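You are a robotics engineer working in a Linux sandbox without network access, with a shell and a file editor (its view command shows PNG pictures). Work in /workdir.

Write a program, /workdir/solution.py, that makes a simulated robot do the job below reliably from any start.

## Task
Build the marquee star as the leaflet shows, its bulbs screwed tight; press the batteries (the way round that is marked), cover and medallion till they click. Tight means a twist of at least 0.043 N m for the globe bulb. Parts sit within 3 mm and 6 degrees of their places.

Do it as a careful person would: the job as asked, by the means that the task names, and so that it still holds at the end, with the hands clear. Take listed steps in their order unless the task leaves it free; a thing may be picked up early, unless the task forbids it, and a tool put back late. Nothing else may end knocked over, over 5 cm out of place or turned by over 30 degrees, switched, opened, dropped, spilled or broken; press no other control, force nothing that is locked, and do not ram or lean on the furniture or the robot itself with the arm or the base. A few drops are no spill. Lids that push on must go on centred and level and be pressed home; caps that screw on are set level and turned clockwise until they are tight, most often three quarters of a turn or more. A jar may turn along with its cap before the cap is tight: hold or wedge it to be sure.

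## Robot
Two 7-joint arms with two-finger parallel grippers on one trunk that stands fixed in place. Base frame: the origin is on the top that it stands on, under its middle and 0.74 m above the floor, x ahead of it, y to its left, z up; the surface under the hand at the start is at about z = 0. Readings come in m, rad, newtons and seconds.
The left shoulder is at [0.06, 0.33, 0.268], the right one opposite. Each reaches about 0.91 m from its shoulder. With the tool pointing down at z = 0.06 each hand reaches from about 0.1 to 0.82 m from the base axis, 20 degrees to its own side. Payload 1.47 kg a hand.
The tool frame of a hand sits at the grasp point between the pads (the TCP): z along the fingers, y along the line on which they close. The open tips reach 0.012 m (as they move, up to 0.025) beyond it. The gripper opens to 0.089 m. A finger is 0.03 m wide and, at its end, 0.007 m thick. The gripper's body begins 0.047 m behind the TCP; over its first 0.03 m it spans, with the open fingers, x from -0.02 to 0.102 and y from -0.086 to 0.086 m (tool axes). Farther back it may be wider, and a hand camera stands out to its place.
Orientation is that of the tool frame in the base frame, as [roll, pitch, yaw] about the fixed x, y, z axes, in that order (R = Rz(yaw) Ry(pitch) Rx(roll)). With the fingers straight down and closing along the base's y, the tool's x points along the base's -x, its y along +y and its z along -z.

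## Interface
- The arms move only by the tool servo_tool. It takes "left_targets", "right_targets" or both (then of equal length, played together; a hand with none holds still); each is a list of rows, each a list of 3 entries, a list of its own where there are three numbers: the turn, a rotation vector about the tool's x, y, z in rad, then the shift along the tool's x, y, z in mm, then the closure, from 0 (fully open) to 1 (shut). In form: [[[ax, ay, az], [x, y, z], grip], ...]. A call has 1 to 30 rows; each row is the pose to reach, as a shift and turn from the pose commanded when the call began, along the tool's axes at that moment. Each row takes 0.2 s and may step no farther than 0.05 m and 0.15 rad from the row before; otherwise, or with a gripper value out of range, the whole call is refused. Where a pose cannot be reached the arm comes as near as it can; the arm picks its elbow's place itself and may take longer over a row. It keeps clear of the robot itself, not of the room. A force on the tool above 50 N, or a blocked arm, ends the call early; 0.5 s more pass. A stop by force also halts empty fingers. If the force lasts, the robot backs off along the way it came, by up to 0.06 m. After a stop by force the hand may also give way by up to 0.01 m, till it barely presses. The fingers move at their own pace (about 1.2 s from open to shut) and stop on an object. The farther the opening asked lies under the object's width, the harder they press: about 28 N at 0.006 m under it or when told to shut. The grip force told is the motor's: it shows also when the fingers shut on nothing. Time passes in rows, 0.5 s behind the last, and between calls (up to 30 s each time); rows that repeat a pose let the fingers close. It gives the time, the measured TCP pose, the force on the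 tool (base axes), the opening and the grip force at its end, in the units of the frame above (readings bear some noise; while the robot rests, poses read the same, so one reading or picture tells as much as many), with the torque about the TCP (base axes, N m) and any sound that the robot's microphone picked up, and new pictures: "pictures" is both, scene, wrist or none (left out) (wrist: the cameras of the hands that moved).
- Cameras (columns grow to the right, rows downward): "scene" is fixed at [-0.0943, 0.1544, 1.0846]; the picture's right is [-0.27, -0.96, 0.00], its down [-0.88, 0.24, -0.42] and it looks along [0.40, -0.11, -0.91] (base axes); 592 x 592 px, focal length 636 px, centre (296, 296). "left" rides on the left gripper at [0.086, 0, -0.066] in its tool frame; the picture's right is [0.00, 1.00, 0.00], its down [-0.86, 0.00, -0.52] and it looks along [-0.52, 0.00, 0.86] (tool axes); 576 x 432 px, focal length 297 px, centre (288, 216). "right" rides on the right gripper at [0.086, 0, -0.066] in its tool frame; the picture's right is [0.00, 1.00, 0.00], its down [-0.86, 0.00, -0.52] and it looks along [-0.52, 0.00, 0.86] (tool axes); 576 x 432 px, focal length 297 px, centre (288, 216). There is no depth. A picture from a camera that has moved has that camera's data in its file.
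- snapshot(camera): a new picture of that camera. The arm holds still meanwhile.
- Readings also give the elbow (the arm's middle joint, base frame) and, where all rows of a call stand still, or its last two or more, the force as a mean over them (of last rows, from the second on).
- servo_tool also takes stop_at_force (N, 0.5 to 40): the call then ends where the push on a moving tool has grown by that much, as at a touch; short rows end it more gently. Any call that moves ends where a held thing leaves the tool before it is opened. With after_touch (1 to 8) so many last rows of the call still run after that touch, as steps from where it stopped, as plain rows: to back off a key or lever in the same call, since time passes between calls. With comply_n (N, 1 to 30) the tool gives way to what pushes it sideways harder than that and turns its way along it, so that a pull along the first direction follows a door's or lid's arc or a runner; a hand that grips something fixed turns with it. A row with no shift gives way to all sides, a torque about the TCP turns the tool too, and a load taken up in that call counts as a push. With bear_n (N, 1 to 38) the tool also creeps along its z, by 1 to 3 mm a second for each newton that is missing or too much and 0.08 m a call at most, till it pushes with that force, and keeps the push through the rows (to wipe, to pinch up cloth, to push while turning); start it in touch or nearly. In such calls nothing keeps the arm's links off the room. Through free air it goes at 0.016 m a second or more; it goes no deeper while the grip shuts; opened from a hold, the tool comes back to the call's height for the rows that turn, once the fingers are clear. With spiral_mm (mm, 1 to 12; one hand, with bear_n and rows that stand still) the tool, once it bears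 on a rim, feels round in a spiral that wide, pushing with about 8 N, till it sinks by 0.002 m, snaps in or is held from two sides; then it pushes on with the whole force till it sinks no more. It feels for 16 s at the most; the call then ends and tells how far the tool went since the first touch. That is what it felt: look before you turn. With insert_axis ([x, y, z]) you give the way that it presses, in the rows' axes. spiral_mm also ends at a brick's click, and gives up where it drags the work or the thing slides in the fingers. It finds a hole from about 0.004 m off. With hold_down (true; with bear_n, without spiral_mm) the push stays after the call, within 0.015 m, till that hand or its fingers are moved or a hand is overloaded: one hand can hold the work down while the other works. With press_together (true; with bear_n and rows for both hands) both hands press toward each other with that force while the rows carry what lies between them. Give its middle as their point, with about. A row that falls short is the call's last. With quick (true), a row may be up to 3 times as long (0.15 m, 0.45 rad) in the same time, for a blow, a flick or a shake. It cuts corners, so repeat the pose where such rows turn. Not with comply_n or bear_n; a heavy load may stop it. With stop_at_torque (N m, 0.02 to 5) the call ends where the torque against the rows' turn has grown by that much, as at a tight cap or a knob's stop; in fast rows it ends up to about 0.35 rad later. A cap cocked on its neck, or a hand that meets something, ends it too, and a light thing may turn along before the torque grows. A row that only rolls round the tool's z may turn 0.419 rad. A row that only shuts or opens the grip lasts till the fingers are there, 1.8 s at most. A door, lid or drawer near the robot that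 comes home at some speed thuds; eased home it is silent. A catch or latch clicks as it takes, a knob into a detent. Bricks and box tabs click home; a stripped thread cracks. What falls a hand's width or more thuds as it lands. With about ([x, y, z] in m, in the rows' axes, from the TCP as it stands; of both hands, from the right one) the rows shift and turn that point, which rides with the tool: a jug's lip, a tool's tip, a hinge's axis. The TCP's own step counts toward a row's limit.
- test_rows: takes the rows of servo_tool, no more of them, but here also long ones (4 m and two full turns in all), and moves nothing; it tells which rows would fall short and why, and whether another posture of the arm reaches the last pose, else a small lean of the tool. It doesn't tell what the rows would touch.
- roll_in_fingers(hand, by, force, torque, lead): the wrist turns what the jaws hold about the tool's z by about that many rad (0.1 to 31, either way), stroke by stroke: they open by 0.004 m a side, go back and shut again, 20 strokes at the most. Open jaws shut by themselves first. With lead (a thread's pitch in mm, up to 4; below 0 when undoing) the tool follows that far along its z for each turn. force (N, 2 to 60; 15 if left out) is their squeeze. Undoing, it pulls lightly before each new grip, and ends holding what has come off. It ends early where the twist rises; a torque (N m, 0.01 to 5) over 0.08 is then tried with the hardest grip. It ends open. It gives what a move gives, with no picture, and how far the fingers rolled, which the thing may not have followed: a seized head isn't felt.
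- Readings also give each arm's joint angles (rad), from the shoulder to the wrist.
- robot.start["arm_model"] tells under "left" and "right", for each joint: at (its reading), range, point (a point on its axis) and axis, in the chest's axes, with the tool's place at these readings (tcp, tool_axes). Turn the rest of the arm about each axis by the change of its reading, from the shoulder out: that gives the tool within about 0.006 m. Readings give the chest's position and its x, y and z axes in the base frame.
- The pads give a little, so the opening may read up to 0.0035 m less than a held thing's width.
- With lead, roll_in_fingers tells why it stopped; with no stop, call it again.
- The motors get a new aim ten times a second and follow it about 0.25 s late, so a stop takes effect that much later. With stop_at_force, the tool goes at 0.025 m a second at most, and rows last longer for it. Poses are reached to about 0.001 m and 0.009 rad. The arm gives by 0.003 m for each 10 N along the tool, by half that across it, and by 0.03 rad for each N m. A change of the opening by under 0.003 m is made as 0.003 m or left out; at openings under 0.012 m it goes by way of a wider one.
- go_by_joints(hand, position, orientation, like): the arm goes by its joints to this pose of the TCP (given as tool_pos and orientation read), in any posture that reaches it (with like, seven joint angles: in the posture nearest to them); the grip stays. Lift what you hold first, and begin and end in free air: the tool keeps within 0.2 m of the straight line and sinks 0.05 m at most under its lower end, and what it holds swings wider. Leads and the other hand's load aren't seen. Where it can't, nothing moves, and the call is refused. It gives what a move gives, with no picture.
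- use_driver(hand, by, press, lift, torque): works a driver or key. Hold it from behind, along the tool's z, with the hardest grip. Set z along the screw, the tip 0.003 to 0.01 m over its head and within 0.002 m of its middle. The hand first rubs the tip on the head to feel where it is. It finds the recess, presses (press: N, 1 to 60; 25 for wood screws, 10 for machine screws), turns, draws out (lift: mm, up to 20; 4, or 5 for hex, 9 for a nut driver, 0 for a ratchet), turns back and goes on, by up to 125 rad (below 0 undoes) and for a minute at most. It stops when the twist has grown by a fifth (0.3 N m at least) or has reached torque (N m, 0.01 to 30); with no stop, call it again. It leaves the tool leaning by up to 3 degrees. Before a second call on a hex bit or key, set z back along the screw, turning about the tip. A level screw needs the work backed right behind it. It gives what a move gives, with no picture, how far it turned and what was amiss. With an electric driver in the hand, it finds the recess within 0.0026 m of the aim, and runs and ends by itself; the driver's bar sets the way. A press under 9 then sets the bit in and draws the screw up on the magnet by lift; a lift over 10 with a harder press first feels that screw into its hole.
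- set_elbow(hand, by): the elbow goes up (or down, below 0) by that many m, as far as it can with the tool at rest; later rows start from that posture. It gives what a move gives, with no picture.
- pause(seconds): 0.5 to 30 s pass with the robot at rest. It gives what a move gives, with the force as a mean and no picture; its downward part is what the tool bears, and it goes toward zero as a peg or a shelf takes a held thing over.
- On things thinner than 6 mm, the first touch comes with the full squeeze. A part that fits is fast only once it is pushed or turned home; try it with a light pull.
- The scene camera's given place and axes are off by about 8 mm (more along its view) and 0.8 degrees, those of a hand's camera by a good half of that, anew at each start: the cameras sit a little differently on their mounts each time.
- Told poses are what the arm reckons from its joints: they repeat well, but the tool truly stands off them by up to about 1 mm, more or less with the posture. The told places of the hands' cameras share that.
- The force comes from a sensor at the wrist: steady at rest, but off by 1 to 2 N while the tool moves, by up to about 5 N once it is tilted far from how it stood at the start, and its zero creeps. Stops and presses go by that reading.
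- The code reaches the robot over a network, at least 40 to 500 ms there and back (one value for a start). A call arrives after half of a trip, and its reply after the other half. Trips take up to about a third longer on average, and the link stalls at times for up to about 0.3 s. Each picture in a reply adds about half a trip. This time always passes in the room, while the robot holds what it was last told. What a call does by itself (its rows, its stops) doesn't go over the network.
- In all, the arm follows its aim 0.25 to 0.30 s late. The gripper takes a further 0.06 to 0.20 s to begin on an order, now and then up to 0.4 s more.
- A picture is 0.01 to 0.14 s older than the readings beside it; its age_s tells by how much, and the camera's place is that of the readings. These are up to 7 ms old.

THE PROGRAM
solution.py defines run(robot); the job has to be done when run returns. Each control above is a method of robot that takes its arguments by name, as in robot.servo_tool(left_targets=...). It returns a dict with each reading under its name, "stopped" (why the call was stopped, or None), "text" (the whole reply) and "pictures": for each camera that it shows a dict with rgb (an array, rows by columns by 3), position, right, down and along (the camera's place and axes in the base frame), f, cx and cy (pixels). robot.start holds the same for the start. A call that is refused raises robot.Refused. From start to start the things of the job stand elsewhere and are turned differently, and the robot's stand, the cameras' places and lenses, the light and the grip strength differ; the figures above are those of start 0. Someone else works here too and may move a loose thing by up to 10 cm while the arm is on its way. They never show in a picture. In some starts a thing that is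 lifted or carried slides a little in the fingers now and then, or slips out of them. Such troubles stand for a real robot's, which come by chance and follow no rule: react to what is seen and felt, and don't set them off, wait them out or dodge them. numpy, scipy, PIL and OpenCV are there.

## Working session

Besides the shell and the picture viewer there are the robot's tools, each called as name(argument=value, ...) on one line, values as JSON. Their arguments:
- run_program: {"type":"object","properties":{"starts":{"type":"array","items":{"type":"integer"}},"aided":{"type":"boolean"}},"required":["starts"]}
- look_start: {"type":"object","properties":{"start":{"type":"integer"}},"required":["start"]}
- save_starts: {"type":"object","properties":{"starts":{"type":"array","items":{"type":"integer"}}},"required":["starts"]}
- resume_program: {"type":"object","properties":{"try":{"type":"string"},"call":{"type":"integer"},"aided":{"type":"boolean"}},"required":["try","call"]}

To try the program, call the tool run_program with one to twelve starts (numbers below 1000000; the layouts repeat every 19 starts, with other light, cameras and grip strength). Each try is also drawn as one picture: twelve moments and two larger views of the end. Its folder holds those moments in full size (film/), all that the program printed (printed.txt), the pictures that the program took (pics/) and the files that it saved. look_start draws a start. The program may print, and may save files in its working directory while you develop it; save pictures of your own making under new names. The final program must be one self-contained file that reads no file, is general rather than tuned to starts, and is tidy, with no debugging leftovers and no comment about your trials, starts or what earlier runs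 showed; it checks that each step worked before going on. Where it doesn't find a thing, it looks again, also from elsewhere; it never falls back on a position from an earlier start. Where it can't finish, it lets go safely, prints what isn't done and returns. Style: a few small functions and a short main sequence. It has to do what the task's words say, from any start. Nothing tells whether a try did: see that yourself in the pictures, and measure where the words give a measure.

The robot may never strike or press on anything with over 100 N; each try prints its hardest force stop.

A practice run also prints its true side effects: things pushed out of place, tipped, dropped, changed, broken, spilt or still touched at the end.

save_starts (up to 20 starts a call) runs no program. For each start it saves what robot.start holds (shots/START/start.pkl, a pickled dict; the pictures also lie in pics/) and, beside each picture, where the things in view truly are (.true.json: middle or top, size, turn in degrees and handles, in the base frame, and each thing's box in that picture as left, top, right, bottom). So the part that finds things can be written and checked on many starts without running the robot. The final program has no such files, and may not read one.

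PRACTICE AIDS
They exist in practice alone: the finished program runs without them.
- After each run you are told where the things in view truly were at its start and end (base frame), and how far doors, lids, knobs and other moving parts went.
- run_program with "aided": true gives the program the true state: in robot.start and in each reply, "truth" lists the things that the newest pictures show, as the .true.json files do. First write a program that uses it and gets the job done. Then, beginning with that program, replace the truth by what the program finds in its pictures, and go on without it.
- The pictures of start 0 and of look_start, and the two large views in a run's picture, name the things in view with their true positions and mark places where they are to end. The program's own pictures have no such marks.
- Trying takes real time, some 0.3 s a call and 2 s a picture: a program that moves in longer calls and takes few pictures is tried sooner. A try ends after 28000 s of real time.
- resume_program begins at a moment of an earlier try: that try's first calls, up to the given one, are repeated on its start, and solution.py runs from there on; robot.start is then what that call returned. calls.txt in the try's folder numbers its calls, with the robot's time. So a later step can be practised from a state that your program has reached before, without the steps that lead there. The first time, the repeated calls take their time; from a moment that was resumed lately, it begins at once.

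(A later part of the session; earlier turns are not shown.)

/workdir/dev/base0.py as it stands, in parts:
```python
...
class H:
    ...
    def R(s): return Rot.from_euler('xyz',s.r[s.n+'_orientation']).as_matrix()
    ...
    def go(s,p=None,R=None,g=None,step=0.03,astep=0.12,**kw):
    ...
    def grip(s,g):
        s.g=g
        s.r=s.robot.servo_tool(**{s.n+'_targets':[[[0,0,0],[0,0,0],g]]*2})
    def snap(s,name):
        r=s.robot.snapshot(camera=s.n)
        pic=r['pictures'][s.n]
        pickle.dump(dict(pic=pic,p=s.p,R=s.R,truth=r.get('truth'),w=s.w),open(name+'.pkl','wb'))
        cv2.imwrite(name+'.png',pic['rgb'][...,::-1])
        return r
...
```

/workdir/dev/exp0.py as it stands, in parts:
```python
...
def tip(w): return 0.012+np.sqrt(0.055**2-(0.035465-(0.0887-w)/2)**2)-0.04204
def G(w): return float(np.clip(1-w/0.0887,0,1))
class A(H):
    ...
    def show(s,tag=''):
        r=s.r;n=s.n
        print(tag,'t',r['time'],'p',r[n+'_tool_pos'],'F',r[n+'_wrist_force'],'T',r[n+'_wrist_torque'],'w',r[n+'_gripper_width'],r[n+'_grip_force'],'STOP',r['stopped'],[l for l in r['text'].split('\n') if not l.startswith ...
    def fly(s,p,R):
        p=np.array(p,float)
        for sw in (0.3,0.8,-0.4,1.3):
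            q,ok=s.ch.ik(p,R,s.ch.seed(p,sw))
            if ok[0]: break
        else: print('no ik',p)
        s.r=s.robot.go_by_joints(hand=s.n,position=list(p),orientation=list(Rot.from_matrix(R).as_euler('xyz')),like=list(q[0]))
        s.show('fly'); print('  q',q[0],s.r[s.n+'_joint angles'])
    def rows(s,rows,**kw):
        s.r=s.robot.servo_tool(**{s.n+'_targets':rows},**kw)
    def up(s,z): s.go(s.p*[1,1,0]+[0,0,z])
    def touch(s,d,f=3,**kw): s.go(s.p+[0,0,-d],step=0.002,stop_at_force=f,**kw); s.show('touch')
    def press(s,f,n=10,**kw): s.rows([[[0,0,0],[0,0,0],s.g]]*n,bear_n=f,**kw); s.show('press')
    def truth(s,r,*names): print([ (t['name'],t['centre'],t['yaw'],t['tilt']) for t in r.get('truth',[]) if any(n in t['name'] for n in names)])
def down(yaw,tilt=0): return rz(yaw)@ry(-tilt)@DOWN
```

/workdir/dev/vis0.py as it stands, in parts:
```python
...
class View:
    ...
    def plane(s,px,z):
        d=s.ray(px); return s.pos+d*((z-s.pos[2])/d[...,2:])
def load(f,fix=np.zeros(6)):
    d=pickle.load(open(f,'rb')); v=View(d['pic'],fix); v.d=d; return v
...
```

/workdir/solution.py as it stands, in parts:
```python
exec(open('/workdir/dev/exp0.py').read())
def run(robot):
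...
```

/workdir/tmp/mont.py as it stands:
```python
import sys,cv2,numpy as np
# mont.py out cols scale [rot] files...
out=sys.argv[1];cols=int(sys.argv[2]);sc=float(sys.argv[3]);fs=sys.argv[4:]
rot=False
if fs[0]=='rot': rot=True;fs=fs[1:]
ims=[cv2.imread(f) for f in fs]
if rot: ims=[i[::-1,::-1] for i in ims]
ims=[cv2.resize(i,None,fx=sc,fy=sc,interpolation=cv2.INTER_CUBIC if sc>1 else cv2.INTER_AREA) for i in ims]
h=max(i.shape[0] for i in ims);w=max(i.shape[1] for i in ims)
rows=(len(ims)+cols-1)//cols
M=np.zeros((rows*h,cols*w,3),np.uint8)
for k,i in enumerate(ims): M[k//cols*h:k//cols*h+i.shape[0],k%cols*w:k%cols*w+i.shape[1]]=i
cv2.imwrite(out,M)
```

run_program(starts=[0], aided=true)

```text
start 0: the program ran to its end; ended at 94 s after 66 calls; force stops 3, the hardest at 50 N; side effects: none; picture: runs/004_start0/film.png
truly, at the start (base frame, m): star shell middle [0.345, 0.17, 0.021], turned -90.0 degrees; star face middle [0.335, 0.465, 0.01], turned -175.0 degrees; battery middle [0.171, -0.027, 0.011], turned -110.0 degrees; battery middle [0.215, -0.043, 0.011], turned 70.0 degrees; battery cover middle [0.249, -0.186, 0.008], turned 22.0 degrees; globe bulb middle [0.477, -0.29, 0.016], turned -126.0 degrees; globe bulb middle [0.108, -0.165, 0.016], turned -127.0 degrees; globe bulb middle [0.29, -0.367, 0.016], turned -95.0 degrees; globe bulb middle [0.381, 0.025, 0.022], turned 111.0 degrees; globe bulb middle [0.175, -0.326, 0.016], turned -114.0 degrees; medallion middle [0.597, -0.133, 0.013], turned 59.0 degrees; leaflet middle [0.632, 0.203, 0.133], turned -83.0 degrees; bulb holder middle [0.382, -0.105, 0.01], turned -90.0 degrees; battery rest middle [0.193, -0.035, 0.004], turned -110.0 degrees
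truly, at the end (base frame, m): star shell middle [0.312, 0.138, 0.021], turned -88.0 degrees; star face middle [0.335, 0.465, 0.01], turned -175.0 degrees; battery middle [0.32, 0.168, 0.029], turned -90.0 degrees; battery middle [0.214, -0.041, 0.011], turned 69.0 degrees; battery cover middle [0.249, -0.186, 0.008], turned 22.0 degrees; globe bulb middle [0.477, -0.29, 0.016], turned -126.0 degrees; globe bulb middle [0.108, -0.165, 0.016], turned -127.0 degrees; globe bulb middle [0.29, -0.367, 0.016], turned -95.0 degrees; globe bulb middle [0.397, 0.008, 0.022], turned 77.0 degrees; globe bulb middle [0.175, -0.326, 0.016], turned -114.0 degrees; medallion middle [0.597, -0.133, 0.013], turned 59.0 degrees; battery rest middle [0.193, -0.035, 0.004], turned -110.0 degrees; leaflet middle [0.632, 0.203, 0.133], turned -83.0 degrees; bulb holder middle [0.382, -0.105, 0.01], turned -90.0 degrees
.524], 'stops so far': '3, the hardest at 50 N'}
fly t 77.4 p [0.3476, 0.1702, 0.1001] F [-0.1, 0.2, -0.2] T [-0.03, -0.01, 0.0] w 0.0068 0.0 STOP None ['stops so far: 3, the hardest at 50 N'] {'stops so far': '3, the hardest at 50 N'}
  q [ 0.7867 -0.2628 -0.2932  2.7147 -0.1194  0.6824 -0.9749] [0.792, -0.265, -0.3, 2.717, -0.119, 0.679, -0.974]
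touch t 80.8 p [0.3512, 0.169, 0.0666] F [-3.0, -0.1, 3.3] T [0.01, -0.09, 0.0] w 0.0043 0.1 STOP stopped in row 2 (left hand): the force on the tool changed by as much as was asked; the commanded pose now lies on the row's line, as far along as the tool got ['stops so far: 3, the hardest at 50 N', "stopped in row 2 (left hand): the force on the tool changed by as much as was asked; the commanded pose now lies on the row's line, as far along as the tool got"] {"left joints allow a turn about the tool's z of": [2.094, -4.189], 'stops so far': '3, the hardest at 50 N'}
open t 82.7 p [0.351, 0.1691, 0.0669] F [-1.7, 0.1, 1.7] T [0.0, -0.09, 0.0] w 0.0209 0.1 STOP None ['stops so far: 3, the hardest at 50 N'] {"left joints allow a turn about the tool's z of": [2.094, -4.189], 'stops so far': '3, the hardest at 50 N'}
touch t 87.0 p [0.3518, 0.1681, 0.0663] F [0.1, 0.5, 0.7] T [-0.01, 0.01, -0.01] w 0.0 22.3 STOP stopped in row 2 (left hand): the force on the tool changed by as much as was asked; the commanded pose now lies on the row's line, as far along as the tool got ['stops so far: 3, the hardest at 50 N', "stopped in row 2 (left hand): the force on the tool changed by as much as was asked; the commanded pose now lies on the row's line, as far along as the tool got"] {"left joints allow a turn about the tool's z of": [2.094, -4.189], 'stops so far': '3, the hardest at 50 N'}
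press t 89.7 p [0.3519, 0.1681, 0.0663] F [-2.9, -0.3, 9.4] T [0.08, 0.09, 0.02] w 0.0 21.5 STOP None ['stops so far: 3, the hardest at 50 N'] {"left joints allow a turn about the tool's z of": [2.094, -4.189], 'stops so far': '3, the hardest at 50 N'}
press t 92.5 p [0.352, 0.168, 0.0662] F [-6.8, 1.8, 19.9] T [0.21, 0.19, 0.05] w 0.0 21.8 STOP None ['stops so far: 3, the hardest at 50 N'] {"left joints allow a turn about the tool's z of": [2.094, -4.014], 'stops so far': '3, the hardest at 50 N'}
[('star shell', [0.312, 0.138, 0.021], -88.0, 0), ('battery', [0.32, 0.168, 0.029], -90.0, 16), ('battery', [0.214, -0.041, 0.011], 69.0, 27), ('battery cover', [0.249, -0.186, 0.008], 22.0, 0), ('battery rest', [0.193, -0.035, 0.004], -110.0, 0)]
```

```bash
cd /workdir; python3 - <<'E'
s=open('dev/exp0.py').read()
a=s.index("        print(tag,'t'");b=s.index("    def fly")
s=s[:a]+'''        mm=lambda v:np.round(np.array(v)*1000,1)
        extra=[l[:230] for l in r['text'].split('\\n') if not l.startswith(('left_','right_','time','chest','left joints','right joints','stops so','stopped in'))]
        print(tag,'p',*mm(r[n+'_tool_pos']),'F',*r[n+'_wrist_force'],'T',*r[n+'_wrist_torque'],'w',mm(r[n+'_gripper_width']),r[n+'_grip_force'],(r['stopped'] or '')[:95],*extra)
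'''+s[b:]
s=s.replace("; print('  q',q[0],s.r[s.n+'_joint angles'])","")
open('dev/exp0.py','w').write(s)
E
grep -v "^  q" runs/004_start0/printed.txt | sed -E 's/ T \[[^]]*\]//; s/\{.*//; s/\[.stops.*//' | cut -c1-230 | head -28; cd runs/004_start0;  python3 ../../tmp/mont.py ../../tmp/m.png 3 0.8 fing14.png b0_pre.png b0_held.png b0_over.png b0_touch.png b0_done.png
```

```text
fly t 2.2 p [0.2003, -0.4498, 0.4499] F [-0.2, 0.1, 0.0] w 0.0887 0.0 STOP None [] 
fly t 4.3 p [0.3002, 0.3503, 0.0998] F [-0.1, -0.2, -0.2] w 0.0887 0.0 STOP None [] 
fly t 6.2 p [0.1996, 0.0799, 0.1001] F [-0.3, 0.5, -0.5] w 0.0887 0.1 STOP None [] 
grip 0.089 t 7.4 p [0.1999, 0.0801, 0.1001] F [-0.5, 0.1, -0.3] w 0.0887 0.2 STOP None [] 
touch t 10.3 p [0.2071, 0.0722, 0.0343] F [-3.9, 0.3, 12.8] w 0.0841 0.2 STOP stopped in row 2 (left hand): the force on the tool changed by as much as was asked; the commanded pose now lies on the row's line, as far along as the 
grip 0.058 t 13.6 p [0.207, 0.0747, 0.0945] F [-0.3, -0.3, -0.2] w 0.058 0.0 STOP None [] 
touch t 16.3 p [0.207, 0.0733, 0.0333] F [-1.4, -1.3, 2.1] w 0.0576 3.0 STOP stopped in row 1 (left hand): the force on the tool changed by as much as was asked; the commanded pose now lies on the row's line, as far along as the t
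grip 0.040 t 19.2 p [0.2069, 0.0742, 0.0984] F [-0.2, 0.2, -0.4] w 0.0403 0.0 STOP None [] 
touch t 22.0 p [0.2072, 0.0732, 0.0662] F [0.4, 0.9, 1.8] w 0.0403 0.0 STOP stopped in row 2 (left hand): the force on the tool changed by as much as was asked; the commanded pose now lies on the row's line, as far along as the to
grip 0.014 t 24.9 p [0.2081, 0.0734, 0.0998] F [-0.1, 0.0, -0.3] w 0.0144 0.1 STOP None 
touch t 27.7 p [0.2075, 0.0731, 0.0672] F [-0.3, 0.5, 0.2] w 0.0144 0.1 STOP stopped in row 2 (left hand): the force on the tool changed by as much as was asked; the commanded pose now lies on the row's line, as far along as the t
grip 0.000 t 30.4 p [0.2074, 0.0732, 0.1002] F [0.0, 0.3, -0.6] w 0.0 19.7 STOP None 
touch t 33.1 p [0.2067, 0.0734, 0.0668] F [-0.1, 0.4, -0.3] w 0.0 16.5 STOP stopped in row 2 (left hand): the force on the tool changed by as much as was asked; the commanded pose now lies on the row's line, as far along as the to
fly t 43.1 p [0.1712, -0.0277, 0.0999] F [-0.2, 0.3, -0.3] w 0.0281 0.1 STOP None 
at t 44.5 p [0.1715, -0.0267, 0.0335] F [-0.3, -0.3, 0.2] w 0.0281 0.0 STOP None 
gripped t 46.6 p [0.1715, -0.0269, 0.034] F [-0.6, 0.3, 0.3] w 0.0137 19.5 STOP None 
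lifted t 48.0 p [0.1713, -0.027, 0.1002] F [0.2, 0.2, -0.3] w 0.0137 19.5 STOP None 
fly t 50.4 p [0.3176, 0.1709, 0.1002] F [0.1, -0.2, -0.2] w 0.0137 19.5 STOP None 
touch t 53.1 p [0.3182, 0.1694, 0.0578] F [0.2, -1.6, 1.8] w 0.0137 17.9 STOP stopped in row 2 (left hand): the force on the tool changed by as much as was asked; the commanded pose now lies on the row's line, as far along as the 
press t 56.2 p [0.3194, 0.1683, 0.0576] F [-2.1, -0.3, 11.4] w 0.0137 17.8 STOP None 
press t 59.0 p [0.3197, 0.1681, 0.0574] F [-4.8, 1.1, 19.6] w 0.0137 18.1 STOP None 
open t 61.2 p [0.3193, 0.1682, 0.0574] F [-0.1, 0.2, -0.1] w 0.0212 0.1 STOP None 
[('star shell', [0.311, 0.138, 0.021], -87.0, 0), ('battery', [0.319, 0.168, 0.029], -90.0, 16), ('battery', [0.215, -0.043, 0.011], 70.0, 9), ('battery cover', [0.249, -0.186, 0.008], 22.0, 0), ('battery rest', [0.193, -0.035, 0.
fly t 66.6 p [0.2153, -0.0424, 0.0997] F [-0.3, -0.1, -0.2] w 0.0284 0.2 STOP None 
at t 68.8 p [0.2147, -0.0434, 0.0342] F [0.1, -0.1, -0.2] w 0.0284 0.1 STOP None 
gripped t 70.8 p [0.2149, -0.0434, 0.0341] F [0.0, 0.0, 0.0] w 0.014 18.2 STOP None 
lifted t 72.2 p [0.2151, -0.0426, 0.1009] F [-0.3, 0.1, -0.4] w 0.0068 0.0 STOP stopped in row 3 (left hand): the held thing left the tool; the commanded pose is now the measured one 
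fly t 77.4 p [0.3476, 0.1702, 0.1001] F [-0.1, 0.2, -0.2] w 0.0068 0.0 STOP None 
```

View /workdir/tmp/m.png

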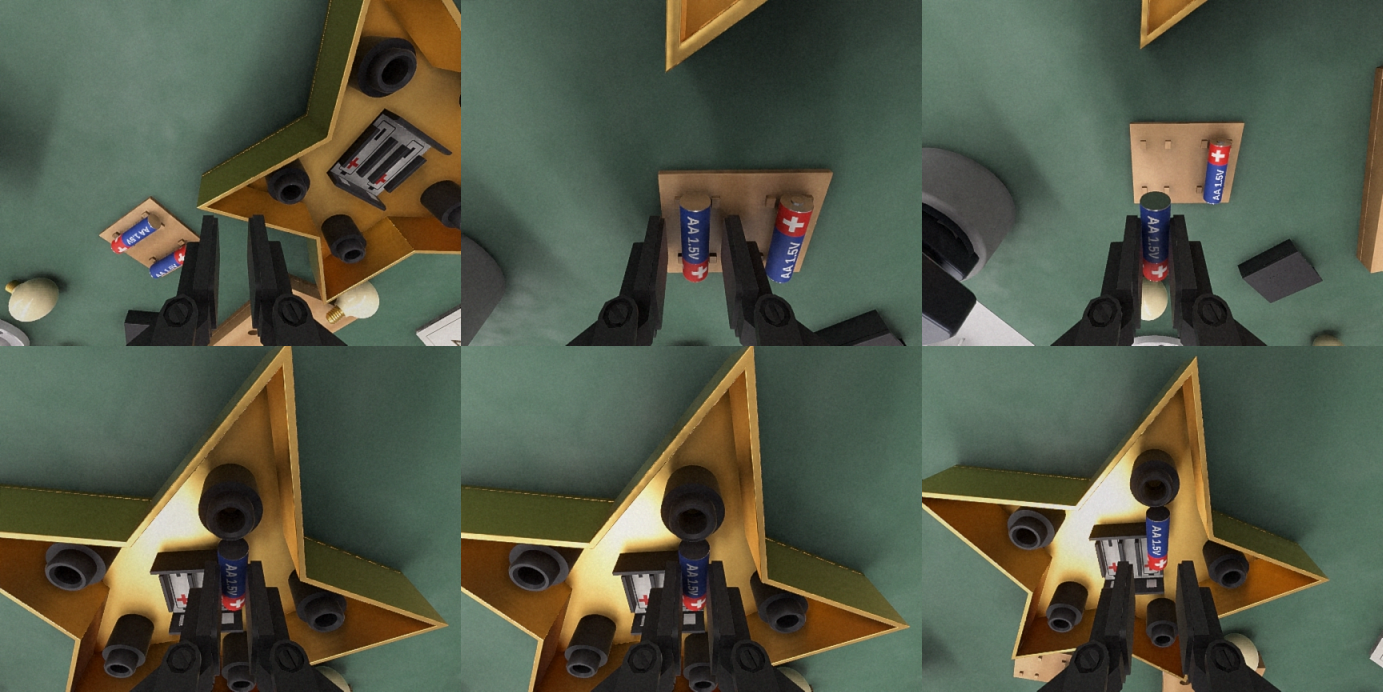

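```bash
cd /workdir; cat > solution.py <<'E'
exec(open('/workdir/dev/exp0.py').read())
def run(robot):
    L=A(robot,'left'); R=A(robot,'right')
    R.fly([0.2,-0.45,0.45],down(-0.5))
    L.fly([0.3,0.35,0.15],down(0))
    L.fly([0.15,0.66,0.1],down(1.2))
    for w in (0.0887,0.058,0.04,0.014,0):
        L.grip(G(w)); L.snap('fing%d'%(w*1000)); print(w,tip(w))
        L.up(tip(w)+0.008);L.touch(0.015,2); L.up(0.1)
    C=np.array([0.3325,0.1704,0])
    L.fly([0.3,0.35,0.15],down(0))
    for k,(b,yaw,slot) in enumerate([((0.171,-0.027),-110,-0.015),((0.215,-0.043),70,0.015)]):
        L.grip(G(0.028))
        g=np.radians(-110)
        L.fly([*b,0.1],down(g))
        L.up(0.011+tip(0.014)-0.003); L.show('at'); L.snap('b%d_pre'%k)
        L.grip(1); L.show('gripped')
        L.up(0.1); L.show('lifted'); L.snap('b%d_held'%k)
        L.fly(C+[slot,0,0.1],down(np.radians(-90 if k==0 else 90)))
        L.up(0.055); L.snap('b%d_over'%k)
        L.touch(0.025,3); L.snap('b%d_touch'%k)
        if k==0:
            L.press(10);L.press(20)
            L.grip(G(0.021)); L.show('open')
        else:
            L.grip(G(0.021)); L.show('open'); L.up(0.06); L.snap('b1_rel'); L.grip(1); L.touch(0.025,3); L.press(10); L.press(20)
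        L.up(0.1); L.truth(L.snap('b%d_done'%k),'battery','shell')
    L.grip(G(0.075))
    L.fly([0.249,-0.186,0.1],down(np.radians(22-0)))
    L.up(0.026); L.snap('c_pre'); L.grip(1); L.show('gripped'); L.up(0.1); L.snap('c_held')
    L.fly(C+[0,0,0.1],down(np.radians(-90)))
    L.up(0.06); L.snap('c_over'); L.touch(0.035,3); L.snap('c_touch'); L.press(10); L.press(20); L.grip(G(0.066)); L.up(0.1); L.truth(L.snap('c_done'),'cover','shell')
E
```

```text
(no output)
```

run_program(starts=[0], aided=true)

```text
start 0: the program ran to its end; ended at 144 s after 84 calls; force stops 0; side effects: none; picture: runs/005_start0/film.png
truly, at the start (base frame, m): star shell middle [0.345, 0.17, 0.021], turned -90.0 degrees; star face middle [0.335, 0.465, 0.01], turned -175.0 degrees; battery middle [0.171, -0.027, 0.011], turned -110.0 degrees; battery middle [0.215, -0.043, 0.011], turned 70.0 degrees; battery cover middle [0.249, -0.186, 0.008], turned 22.0 degrees; globe bulb middle [0.477, -0.29, 0.016], turned -126.0 degrees; globe bulb middle [0.108, -0.165, 0.016], turned -127.0 degrees; globe bulb middle [0.29, -0.367, 0.016], turned -95.0 degrees; globe bulb middle [0.381, 0.025, 0.022], turned 111.0 degrees; globe bulb middle [0.175, -0.326, 0.016], turned -114.0 degrees; medallion middle [0.597, -0.133, 0.013], turned 59.0 degrees; leaflet middle [0.632, 0.203, 0.133], turned -83.0 degrees; bulb holder middle [0.382, -0.105, 0.01], turned -90.0 degrees; battery rest middle [0.193, -0.035, 0.004], turned -110.0 degrees
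truly, at the end (base frame, m): star shell middle [0.345, 0.169, 0.021], turned -90.0 degrees; star face middle [0.335, 0.465, 0.01], turned -175.0 degrees; battery cover middle [0.333, 0.169, 0.017], turned -90.0 degrees; globe bulb middle [0.477, -0.29, 0.016], turned -126.0 degrees; globe bulb middle [0.108, -0.165, 0.016], turned -127.0 degrees; globe bulb middle [0.29, -0.367, 0.016], turned -95.0 degrees; globe bulb middle [0.391, 0.012, 0.022], turned 101.0 degrees; globe bulb middle [0.175, -0.326, 0.016], turned -114.0 degrees; medallion middle [0.597, -0.133, 0.013], turned 59.0 degrees; battery rest middle [0.193, -0.035, 0.004], turned -110.0 degrees; bulb holder middle [0.382, -0.105, 0.01], turned -90.0 degrees; leaflet middle [0.632, 0.203, 0.133], turned -83.0 degrees
1 0.0 w 13.7 28.0 
fly p 317.0 169.9 100.7 F -0.2 0.4 -0.4 T -0.05 -0.03 0.0 w 13.7 28.1 
touch p 317.4 170.2 44.2 F -0.2 0.1 -0.4 T 0.0 -0.02 0.0 w 13.7 28.1 stopped in row 7 (left hand): the force on the tool changed by as much as was asked; the comman
press p 318.0 170.0 38.2 F -3.3 3.1 9.7 T -0.01 0.05 0.01 w 13.7 28.0 
press p 318.1 169.9 38.1 F -6.4 5.1 17.8 T -0.07 0.13 -0.07 w 13.7 28.3 
open p 317.9 170.0 38.1 F 0.1 0.2 -0.3 T -0.02 0.02 0.0 w 20.9 0.0 
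[('star shell', [0.345, 0.169, 0.021], -90.0, 0), ('battery', [0.318, 0.169, 0.016], -90.0, 9), ('battery', [0.214, -0.043, 0.011], 70.0, 9), ('battery cover', [0.249, -0.186, 0.008], 22.0, 0), ('battery rest', [0.192, -0.035, 0.004], -110.0, 0)]
fly p 215.8 -42.2 99.8 F 0.1 0.3 -0.2 T -0.03 0.03 0.0 w 27.5 0.0 
at p 215.4 -43.1 33.1 F 0.2 0.2 -0.1 T -0.02 0.03 0.0 w 27.5 0.2 
gripped p 214.2 -42.7 33.1 F 0.1 0.3 0.2 T -0.04 0.03 0.0 w 14.0 27.9 
lifted p 215.4 -43.0 100.5 F -0.2 0.3 -0.4 T -0.04 -0.02 0.01 w 13.7 28.2 
fly p 347.0 170.5 100.0 F -0.5 0.0 -0.3 T 0.0 -0.07 0.0 w 13.7 27.8 
touch p 347.4 169.5 46.5 F -0.6 0.2 -0.3 T -0.02 -0.09 0.0 w 13.7 28.2 stopped in row 7 (left hand): the force on the tool changed by as much as was asked; the comman
open p 347.5 169.4 46.6 F -0.3 0.2 -0.2 T -0.02 -0.04 0.0 w 20.9 0.0 
touch p 347.5 169.6 49.5 F -0.2 -0.2 -0.1 T 0.04 -0.03 0.0 w 0.0 22.0 stopped in row 7 (left hand): the force on the tool changed by as much as was asked; the comman
press p 348.7 169.5 44.0 F -0.3 2.1 8.9 T 0.01 0.02 0.0 w 0.0 23.0  heard: snap
press p 349.2 169.4 43.9 F -3.9 4.6 19.9 T 0.08 0.16 -0.03 w 0.0 23.1 
[('star shell', [0.345, 0.169, 0.021], -90.0, 0), ('battery', [0.318, 0.169, 0.016], -90.0, 9), ('battery', [0.347, 0.169, 0.013], -90.0, 12), ('battery cover', [0.249, -0.186, 0.008], 22.0, 0), ('battery rest', [0.193, -0.035, 0.004], -110.0, 0)]
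fly p 248.0 -186.3 99.8 F -0.1 0.2 -0.3 T -0.02 -0.01 0.01 w 75.6 0.1 
gripped p 248.8 -185.9 26.1 F -0.1 0.2 -0.1 T -0.03 -0.01 0.0 w 57.6 27.8 
fly p 332.3 170.6 99.4 F 0.0 0.1 0.1 T -0.02 -0.01 0.0 w 57.6 27.1 
touch p 332.8 169.8 35.8 F 0.0 0.3 0.1 T -0.02 0.01 0.0 w 57.6 27.4 stopped in row 15 (left hand): the force on the tool changed by as much as was asked; the comma
press p 332.5 169.3 34.5 F -4.8 3.0 11.5 T -0.06 0.02 -0.01 w 57.6 27.4  heard: snap
press p 332.7 169.3 34.5 F -8.4 2.4 19.9 T -0.03 0.09 0.0 w 57.6 27.5 
[('star shell', [0.345, 0.169, 0.021], -90.0, 0), ('battery cover', [0.333, 0.169, 0.017], -90.0, 0)]
```

```bash
cd /workdir; head -22 runs/005_start0/printed.txt | cut -c1-130; cd runs/005_start0;  python3 ../../tmp/mont.py ../../tmp/m.png 3 0.8 b0_over.png b1_done.png c_pre.png c_held.png c_over.png c_done.png
```

```text
fly p 199.8 -450.3 450.6 F 0.1 0.0 0.4 T 0.0 0.01 0.0 w 88.7 0.0 
fly p 301.0 349.6 150.6 F -0.1 0.3 -0.3 T -0.03 -0.01 0.0 w 88.7 0.0 
fly p 150.3 659.5 100.7 F 0.0 0.1 -0.1 T 0.0 0.0 0.01 w 88.7 0.1 
0.0887 0.011998479694203971
touch p 151.0 659.9 12.5 F -0.1 0.1 0.5 T -0.04 -0.04 0.0 w 88.7 0.0 stopped in row 6 (left hand): the force on the tool changed b
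0.058 0.021149713566301583
touch p 150.4 661.1 21.7 F -0.1 0.0 0.1 T 0.0 -0.01 0.01 w 58.0 0.1 stopped in row 6 (left hand): the force on the tool changed by
0.04 0.023825172189458378
touch p 150.4 660.6 24.3 F -0.3 0.1 0.2 T -0.03 -0.04 0.0 w 40.0 0.0 stopped in row 6 (left hand): the force on the tool changed b
0.014 0.024927688463314522
touch p 150.3 660.6 25.4 F -0.3 0.1 0.2 T -0.03 -0.03 0.0 w 14.0 0.0 stopped in row 6 (left hand): the force on the tool changed b
0 0.024237589988871093
touch p 150.4 660.5 24.5 F -0.5 0.0 0.4 T -0.02 -0.07 0.0 w 0.0 22.8 stopped in row 6 (left hand): the force on the tool changed b
fly p 300.1 350.2 150.2 F -0.2 0.2 -0.4 T -0.01 -0.03 0.0 w 0.0 22.5 
fly p 170.5 -26.7 99.8 F -0.1 -0.1 -0.1 T 0.03 0.0 0.0 w 28.1 0.0 
at p 171.2 -26.4 33.2 F -0.2 -0.2 0.0 T 0.01 -0.03 0.0 w 28.1 0.0 
gripped p 171.1 -26.2 32.9 F -0.4 0.2 0.6 T -0.02 -0.05 0.0 w 13.7 28.1 
lifted p 170.6 -26.0 100.1 F -0.1 0.1 -0.4 T -0.02 -0.01 0.0 w 13.7 28.0 
fly p 317.0 169.9 100.7 F -0.2 0.4 -0.4 T -0.05 -0.03 0.0 w 13.7 28.1 
touch p 317.4 170.2 44.2 F -0.2 0.1 -0.4 T 0.0 -0.02 0.0 w 13.7 28.1 stopped in row 7 (left hand): the force on the tool changed b
press p 318.0 170.0 38.2 F -3.3 3.1 9.7 T -0.01 0.05 0.01 w 13.7 28.0 
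press p 318.1 169.9 38.1 F -6.4 5.1 17.8 T -0.07 0.13 -0.07 w 13.7 28.3 
```

View /workdir/tmp/m.png

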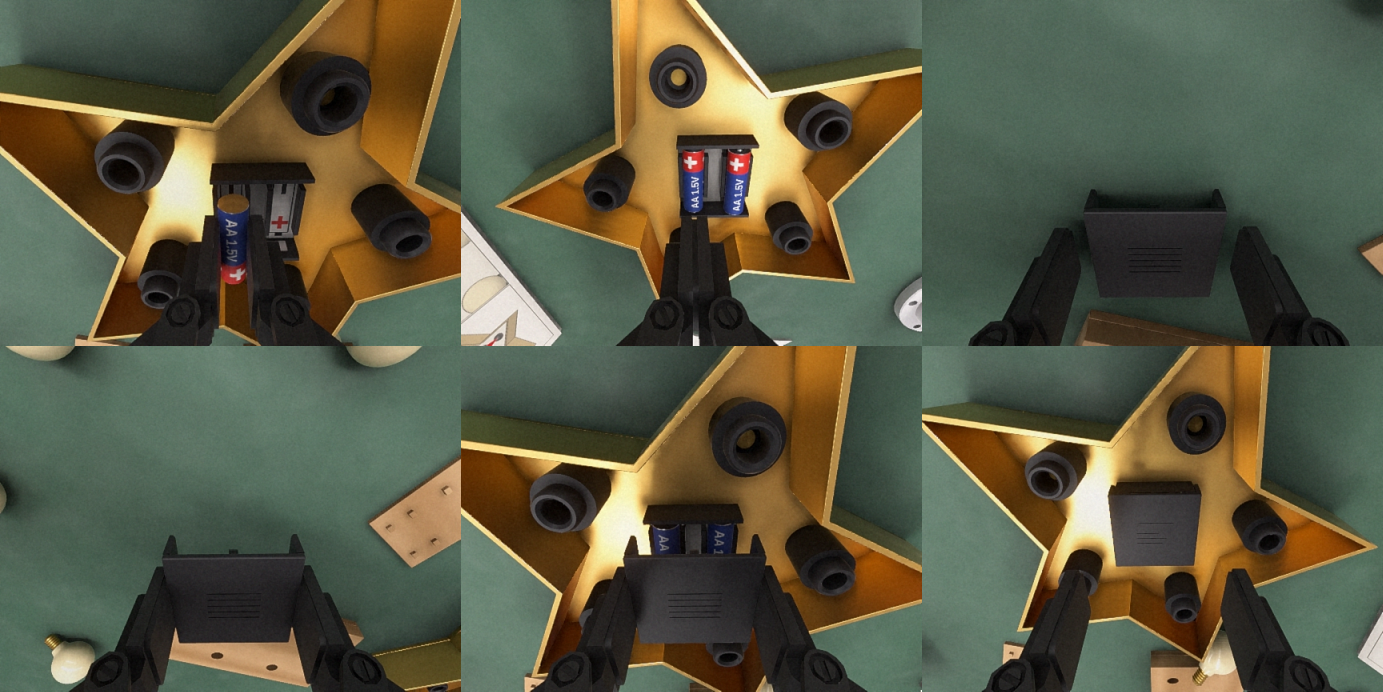

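```bash
cd /workdir; cat > tmp/meas4.py <<'E'
import sys;sys.path.insert(0,'dev')
from vis0 import *
np.set_printoptions(precision=1,suppress=True,linewidth=150)
D='runs/002_start0/'
v=load(D+'bulb0.pkl')
c=v.plane([301,221.5],0.02);t=v.plane([253,163],0.0055);print(c*1000,t*1000,np.degrees(np.arctan2(*(t-c)[1::-1])))
h=load(D+'holder0.pkl')
P=h.plane([[126.5,129],[446,126],[417,281],[158,284],[180.5,170],[286.5,168.5],[392,168],[240.5,253.5],[334.5,252.5],[170,170],[191,170]],0.019)
print((P-P[:4].mean(0))*1000,P[:4].mean(0)*1000)
a=cv2.resize(v.pic['rgb'][140:280,220:360,::-1],None,fx=4,fy=4,interpolation=cv2.INTER_CUBIC)
m=load(D+'medal0.pkl')
b=cv2.resize(m.pic['rgb'][125:265,220:360,::-1],None,fx=4,fy=4,interpolation=cv2.INTER_CUBIC)
c=cv2.resize(h.pic['rgb'][140:280,420:560,::-1],None,fx=4,fy=4,interpolation=cv2.INTER_CUBIC)
cv2.imwrite('tmp/m.png',np.hstack([a,b,c]))
E
python3 tmp/meas4.py
```

```text
[ 477.1 -281.5   20. ] [ 469.3 -316.6    5.5] -102.53509515463428
[[-55.8 -96.7   0. ]
 [-56.6  96.6   0. ]
 [ 55.2  97.4   0. ]
 [ 57.1 -97.2   0. ]
 [-30.3 -67.6   0. ]
 [-31.    0.1   0. ]
 [-31.   67.4   0. ]
 [ 31.1 -33.3   0. ]
 [ 30.5  34.2   0. ]
 [-30.3 -74.4   0. ]
 [-30.3 -60.9   0. ]] [ 380.8 -105.5   19. ]
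```

View /workdir/tmp/m.png

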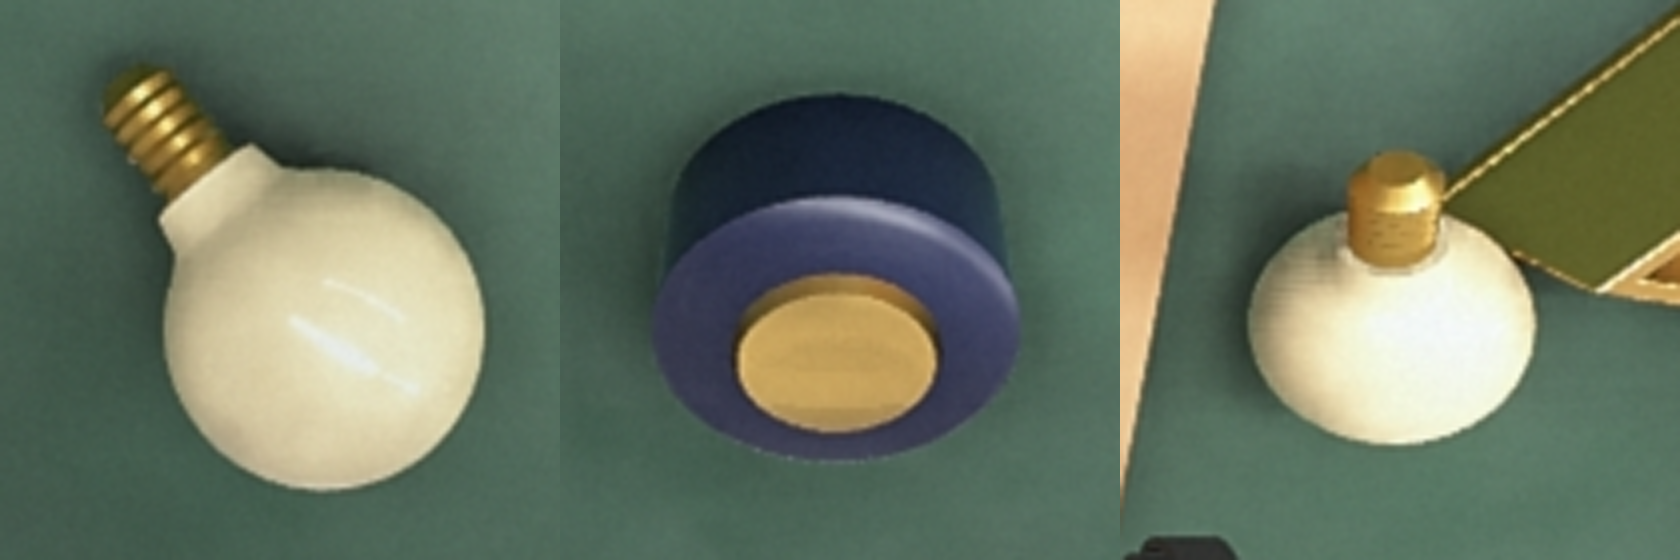

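```bash
cd /workdir; cat > solution.py <<'E'
exec(open('/workdir/dev/exp0.py').read())
def run(robot):
    L=A(robot,'left'); L.g=G(L.w)
    C=np.array([0.3327,0.1697,0])
    L.grip(G(0.045))
    L.fly([0.3347,0.477,0.12],down(0)); L.up(0.0295); L.grip(1); L.show('face'); L.up(0.1); L.snap('f_held')
    L.fly(C+[0,0,0.1],down(np.radians(13.6))); L.up(0.075); L.snap('f_over'); L.touch(0.025,3); L.press(6,5); L.grip(G(0.04)); L.up(0.13); L.truth(L.snap('f_done'),'face','shell')
    L.grip(G(0.06))
    b=np.array([0.479,-0.281,0.02]); R=down(np.radians(-102.5+180),np.radians(-37))
    L.fly(b-R[:,2]*0.12,R); L.truth(L.snap('u_pre0'),'bulb')
    L.go(b-R[:,2]*0.0138,R); L.snap('u_pre1'); L.grip(1); L.show('bulb'); L.up(0.1); L.truth(L.snap('u_held'),'bulb')
    h=np.array([0.352,-0.1715,0.046]); R=down(np.radians(-90),np.radians(30))
    L.fly(h+[0,0,0.05]-R[:,2]*0.0138,R); L.go(h+[0,0,0.02]-R[:,2]*0.0138,R); L.truth(L.snap('u_over'),'bulb')
    L.touch(0.025,2); L.truth(L.snap('u_in'),'bulb'); L.grip(G(0.056)); L.go(L.p-L.R[:,2]*0.06); L.truth(L.snap('u_rel'),'bulb')
    R=down(np.radians(-90))
    L.go(h+[0,0,0.07],R); L.snap('u_top0'); L.up(0.046+0.0138); L.grip(1); L.show('regrasp'); L.up(0.13); L.truth(L.snap('u_held2'),'bulb')
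    s=C+0.072*np.array([np.cos(-1.2566),np.sin(-1.2566),0])
    L.fly(s+[0,0,0.13],down(np.radians(90))); L.up(0.095); L.snap('s_over'); L.touch(0.03,3); L.truth(L.snap('s_touch'),'bulb')
    L.r=robot.roll_in_fingers(hand='left',by=20,force=15,torque=0.07,lead=2.5); L.show('roll'); print(L.r['text'])
    L.truth(L.snap('s_done'),'bulb','shell')
E
```

```text
(no output)
```

resume_program(try="runs/005_start0", call=84, aided=true)

```text
start 0: the program ran to its end; ended at 273 s after 43 calls; force stops 0; side effects: none; picture: runs/006_start0/film.png
truly, at the start (base frame, m): star shell middle [0.345, 0.17, 0.021], turned -90.0 degrees; star face middle [0.335, 0.465, 0.01], turned -175.0 degrees; battery middle [0.171, -0.027, 0.011], turned -110.0 degrees; battery middle [0.215, -0.043, 0.011], turned 70.0 degrees; battery cover middle [0.249, -0.186, 0.008], turned 22.0 degrees; globe bulb middle [0.477, -0.29, 0.016], turned -126.0 degrees; globe bulb middle [0.108, -0.165, 0.016], turned -127.0 degrees; globe bulb middle [0.29, -0.367, 0.016], turned -95.0 degrees; globe bulb middle [0.381, 0.025, 0.022], turned 111.0 degrees; globe bulb middle [0.175, -0.326, 0.016], turned -114.0 degrees; medallion middle [0.597, -0.133, 0.013], turned 59.0 degrees; leaflet middle [0.632, 0.203, 0.133], turned -83.0 degrees; bulb holder middle [0.382, -0.105, 0.01], turned -90.0 degrees; battery rest middle [0.193, -0.035, 0.004], turned -110.0 degrees
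truly, at the end (base frame, m): star shell middle [0.345, 0.169, 0.021], turned -90.0 degrees; star face middle [0.336, 0.158, 0.038], turned -162.0 degrees; globe bulb middle [0.354, 0.101, 0.052], turned -20.0 degrees; globe bulb middle [0.108, -0.165, 0.016], turned -127.0 degrees; globe bulb middle [0.29, -0.367, 0.016], turned -95.0 degrees; globe bulb middle [0.391, 0.012, 0.022], turned 101.0 degrees; globe bulb middle [0.175, -0.326, 0.016], turned -114.0 degrees; medallion middle [0.597, -0.133, 0.013], turned 59.0 degrees; bulb holder middle [0.382, -0.105, 0.01], turned -90.0 degrees; battery rest middle [0.193, -0.035, 0.004], turned -110.0 degrees; leaflet middle [0.632, 0.203, 0.133], turned -83.0 degrees
, 80.0, 0), ('globe bulb', [0.108, -0.165, 0.016], -127.0, 67), ('globe bulb', [0.29, -0.367, 0.016], -95.0, 67), ('globe bulb', [0.391, 0.012, 0.022], 101.0, 115), ('globe bulb', [0.175, -0.326, 0.016], -114.0, 67), ('bulb holder', [0.382, -0.105, 0.01], -90.0, 0)]
regrasp p 353.2 -171.6 60.4 F -0.3 0.0 0.3 T 0.01 -0.04 0.01 w 39.2 27.1 
[('globe bulb', [0.353, -0.171, 0.106], 80.0, 0), ('globe bulb', [0.108, -0.165, 0.016], -127.0, 67), ('globe bulb', [0.29, -0.367, 0.016], -95.0, 67), ('globe bulb', [0.391, 0.012, 0.022], 101.0, 115), ('globe bulb', [0.175, -0.326, 0.016], -114.0, 67), ('bulb holder', [0.382, -0.105, 0.01], -90.0, 0)]
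fly p 354.7 101.3 130.1 F -0.3 0.3 0.0 T -0.03 -0.04 0.0 w 39.2 27.5 
touch p 355.0 101.3 83.2 F -0.4 0.4 0.4 T -0.01 0.01 0.0 w 39.2 27.0 stopped in row 7 (left hand): the force on the tool changed by as much as was asked; the comman
[('globe bulb', [0.355, 0.101, 0.059], -100.0, 0), ('globe bulb', [0.108, -0.165, 0.016], -127.0, 67), ('globe bulb', [0.29, -0.367, 0.016], -95.0, 67), ('globe bulb', [0.391, 0.012, 0.022], 101.0, 115), ('globe bulb', [0.175, -0.326, 0.016], -114.0, 67), ('bulb holder', [0.382, -0.105, 0.01], -90.0, 0)]
roll p 354.5 100.5 76.6 F 0.1 0.2 -0.1 T -0.03 0.01 0.01 w 58.0 0.0  fingers rolled: 17.453 strokes: 7
time: 272.9
left_tool_pos: [0.3545, 0.1005, 0.0766]
left_orientation: [3.133, 0.01, 2.967]
left_wrist_force: [0.1, 0.2, -0.1]
left_mean force: [-0.1, 0.04, -0.14]
left_wrist_torque: [-0.03, 0.01, 0.01]
left_gripper_width: 0.058
left_grip_force: 0.0
left_joint angles: [0.539, -0.044, 0.127, 2.588, -0.014, 0.59, -2.637]
left_elbow: [0.0901, 0.304, 0.563]
right_tool_pos: [0.2001, -0.4503, 0.4502]
right_orientation: [-3.14, -0.003, 2.639]
right_wrist_force: [0.1, -0.3, -0.1]
right_mean force: [0.24, -0.1, 0.04]
right_wrist_torque: [0.06, 0.01, -0.02]
right_gripper_width: 0.0887
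right_grip_force: 0.0
right_joint angles: [-0.007, -0.909, -0.258, 2.032, -0.223, 1.997, -2.899]
right_elbow: [-0.14, -0.3422, 0.4882]
chest position: [-0.0001, 0.0001, 0.2681]
chest axes: [[1.0, 0.0, 0.0], [0.0, 1.0, 0.0], [0.0, 0.0, 1.0]]
fingers rolled: 17.453
strokes: 7
[('star shell', [0.345, 0.169, 0.021], -90.0, 0), ('globe bulb', [0.354, 0.101, 0.052], -20.0, 0), ('globe bulb', [0.108, -0.165, 0.016], -127.0, 67), ('globe bulb', [0.29, -0.367, 0.016], -95.0, 67), ('globe bulb', [0.391, 0.012, 0.022], 101.0, 115), ('globe bulb', [0.175, -0.326, 0.016], -114.0, 67), ('bulb holder', [0.382, -0.105, 0.01], -90.0, 0)]
```

```bash
cd /workdir; head -22 runs/006_start0/printed.txt | sed -E "s/, \('globe bulb', \[0.108.*//" | cut -c1-150; cd runs/006_start0;  python3 ../../tmp/mont.py ../../tmp/m.png 4 0.75 f_over.png f_done.png u_pre1.png u_held.png u_over.png u_in.png u_rel.png u_top0.png u_held2.png s_over.png s_touch.png s_done.png
```

```text
fly p 333.9 477.1 120.2 F -0.1 -0.3 -0.1 T 0.06 -0.02 0.01 w 44.8 0.0 
face p 333.9 477.2 28.8 F 0.2 0.1 -0.3 T 0.05 -0.04 -0.03 w 25.9 28.1 
fly p 332.8 169.4 100.3 F 0.2 0.0 -0.9 T -0.01 0.02 0.0 w 25.9 27.7 
touch p 333.2 169.3 56.9 F -0.1 0.0 0.9 T -0.14 0.02 -0.02 w 25.9 27.7 stopped in row 11 (left hand): the force on the tool changed by as much as was 
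press p 333.1 169.1 56.8 F -2.3 1.5 6.5 T -0.1 0.1 -0.13 w 25.9 27.6 
[('star shell', [0.345, 0.169, 0.021], -90.0, 0), ('star face', [0.337, 0.158, 0.038], -162.0, 0)]
fly p 494.6 -210.8 115.9 F -0.1 -0.6 1.0 T 0.17 -0.03 0.0 w 59.9 0.0 
[('globe bulb', [0.477, -0.29, 0.016], -126.0, 67)
bulb p 481.1 -272.7 30.7 F -0.2 -0.6 0.9 T 0.17 -0.04 0.0 w 39.2 28.0 
[('globe bulb', [0.477, -0.29, 0.085], -127.0, 67)
fly p 351.9 -164.8 107.3 F -0.4 -0.5 0.4 T 0.11 -0.05 0.03 w 39.2 27.6 
[('globe bulb', [0.352, -0.17, 0.056], 80.0, 1)
touch p 352.5 -164.4 58.5 F -0.2 -0.7 0.9 T 0.1 -0.03 0.03 w 39.2 28.1 stopped in row 12 (left hand): the force on the tool changed by as much as was 
[('globe bulb', [0.352, -0.171, 0.036], 80.0, 1)
[('globe bulb', [0.353, -0.171, 0.036], 80.0, 0)
regrasp p 353.2 -171.6 60.4 F -0.3 0.0 0.3 T 0.01 -0.04 0.01 w 39.2 27.1 
[('globe bulb', [0.353, -0.171, 0.106], 80.0, 0)
fly p 354.7 101.3 130.1 F -0.3 0.3 0.0 T -0.03 -0.04 0.0 w 39.2 27.5 
touch p 355.0 101.3 83.2 F -0.4 0.4 0.4 T -0.01 0.01 0.0 w 39.2 27.0 stopped in row 7 (left hand): the force on the tool changed by as much as was ask
[('globe bulb', [0.355, 0.101, 0.059], -100.0, 0)
roll p 354.5 100.5 76.6 F 0.1 0.2 -0.1 T -0.03 0.01 0.01 w 58.0 0.0  fingers rolled: 17.453 strokes: 7
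time: 272.9
```

View /workdir/tmp/m.png

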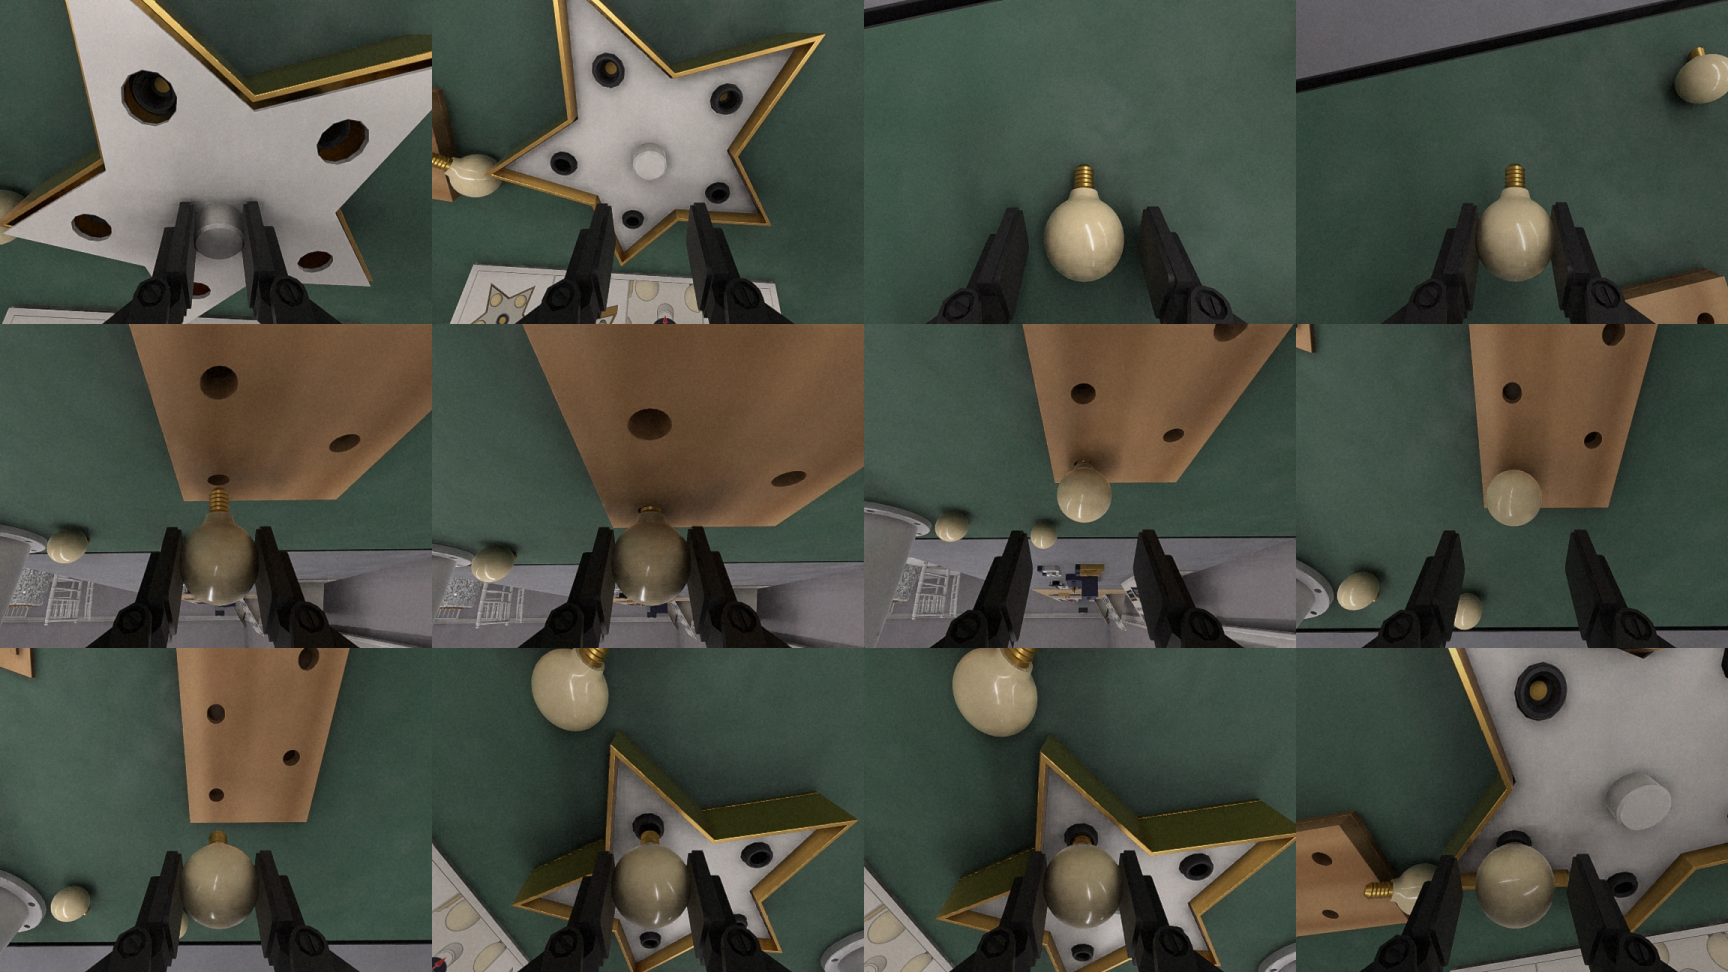

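```bash
cd /workdir; tail -4 runs/006_start0/calls.txt; cat > solution.py <<'E'
exec(open('/workdir/dev/exp0.py').read())
def run(robot):
    L=A(robot,'left'); L.g=G(L.w)
    C=np.array([0.3327,0.1697,0])
    for k in range(3):
        L.r=robot.roll_in_fingers(hand='left',by=10,force=15,torque=0.07,lead=2.5); L.show('roll'); print(L.r['time'],L.r['stopped'],{k:v for k,v in L.r.items() if not k.startswith(('left','right','chest','text','pic','truth'))})
        r=L.snap('s_done%d'%k); print([t for t in r['truth'] if 'bulb' in t['name'] and t['centre'][2]>0.04], [t['yaw'] for t in r['truth'] if 'shell' in t['name']])
    L.grip(1); L.r=robot.pause(seconds=1); L.show('gripped'); print(L.r['text'][:400])
    for k in range(3):
        L.rows([[[0,0,0.02*i],[0,0,0],1] for i in range(1,6)]); L.show('twist'); 
        r=L.snap('s_tw%d'%k); print([(t['centre'],t['yaw']) for t in r['truth'] if 'bulb' in t['name'] and t['centre'][2]>0.04], [t['yaw'] for t in r['truth'] if 'shell' in t['name']])
    L.grip(G(0.06)); L.up(0.15)
    L.fly([0.597,-0.133,0.12],down(-0.7)); L.up(0.012+0.0235-0.004); L.snap('m_pre'); L.grip(1); L.show('medal'); L.up(0.12); L.snap('m_held')
    L.fly(C+[0,0,0.13],down(0)); L.up(0.09); L.snap('m_over'); L.touch(0.04,3); L.press(10); L.press(20); L.grip(G(0.052)); L.up(0.13); L.truth(L.snap('m_done'),'medal','shell','face')
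E
```

```text
124 208.0 s servo_tool
125 208.2 s snapshot
126 272.9 s roll_in_fingers
127 273.1 s snapshot
```

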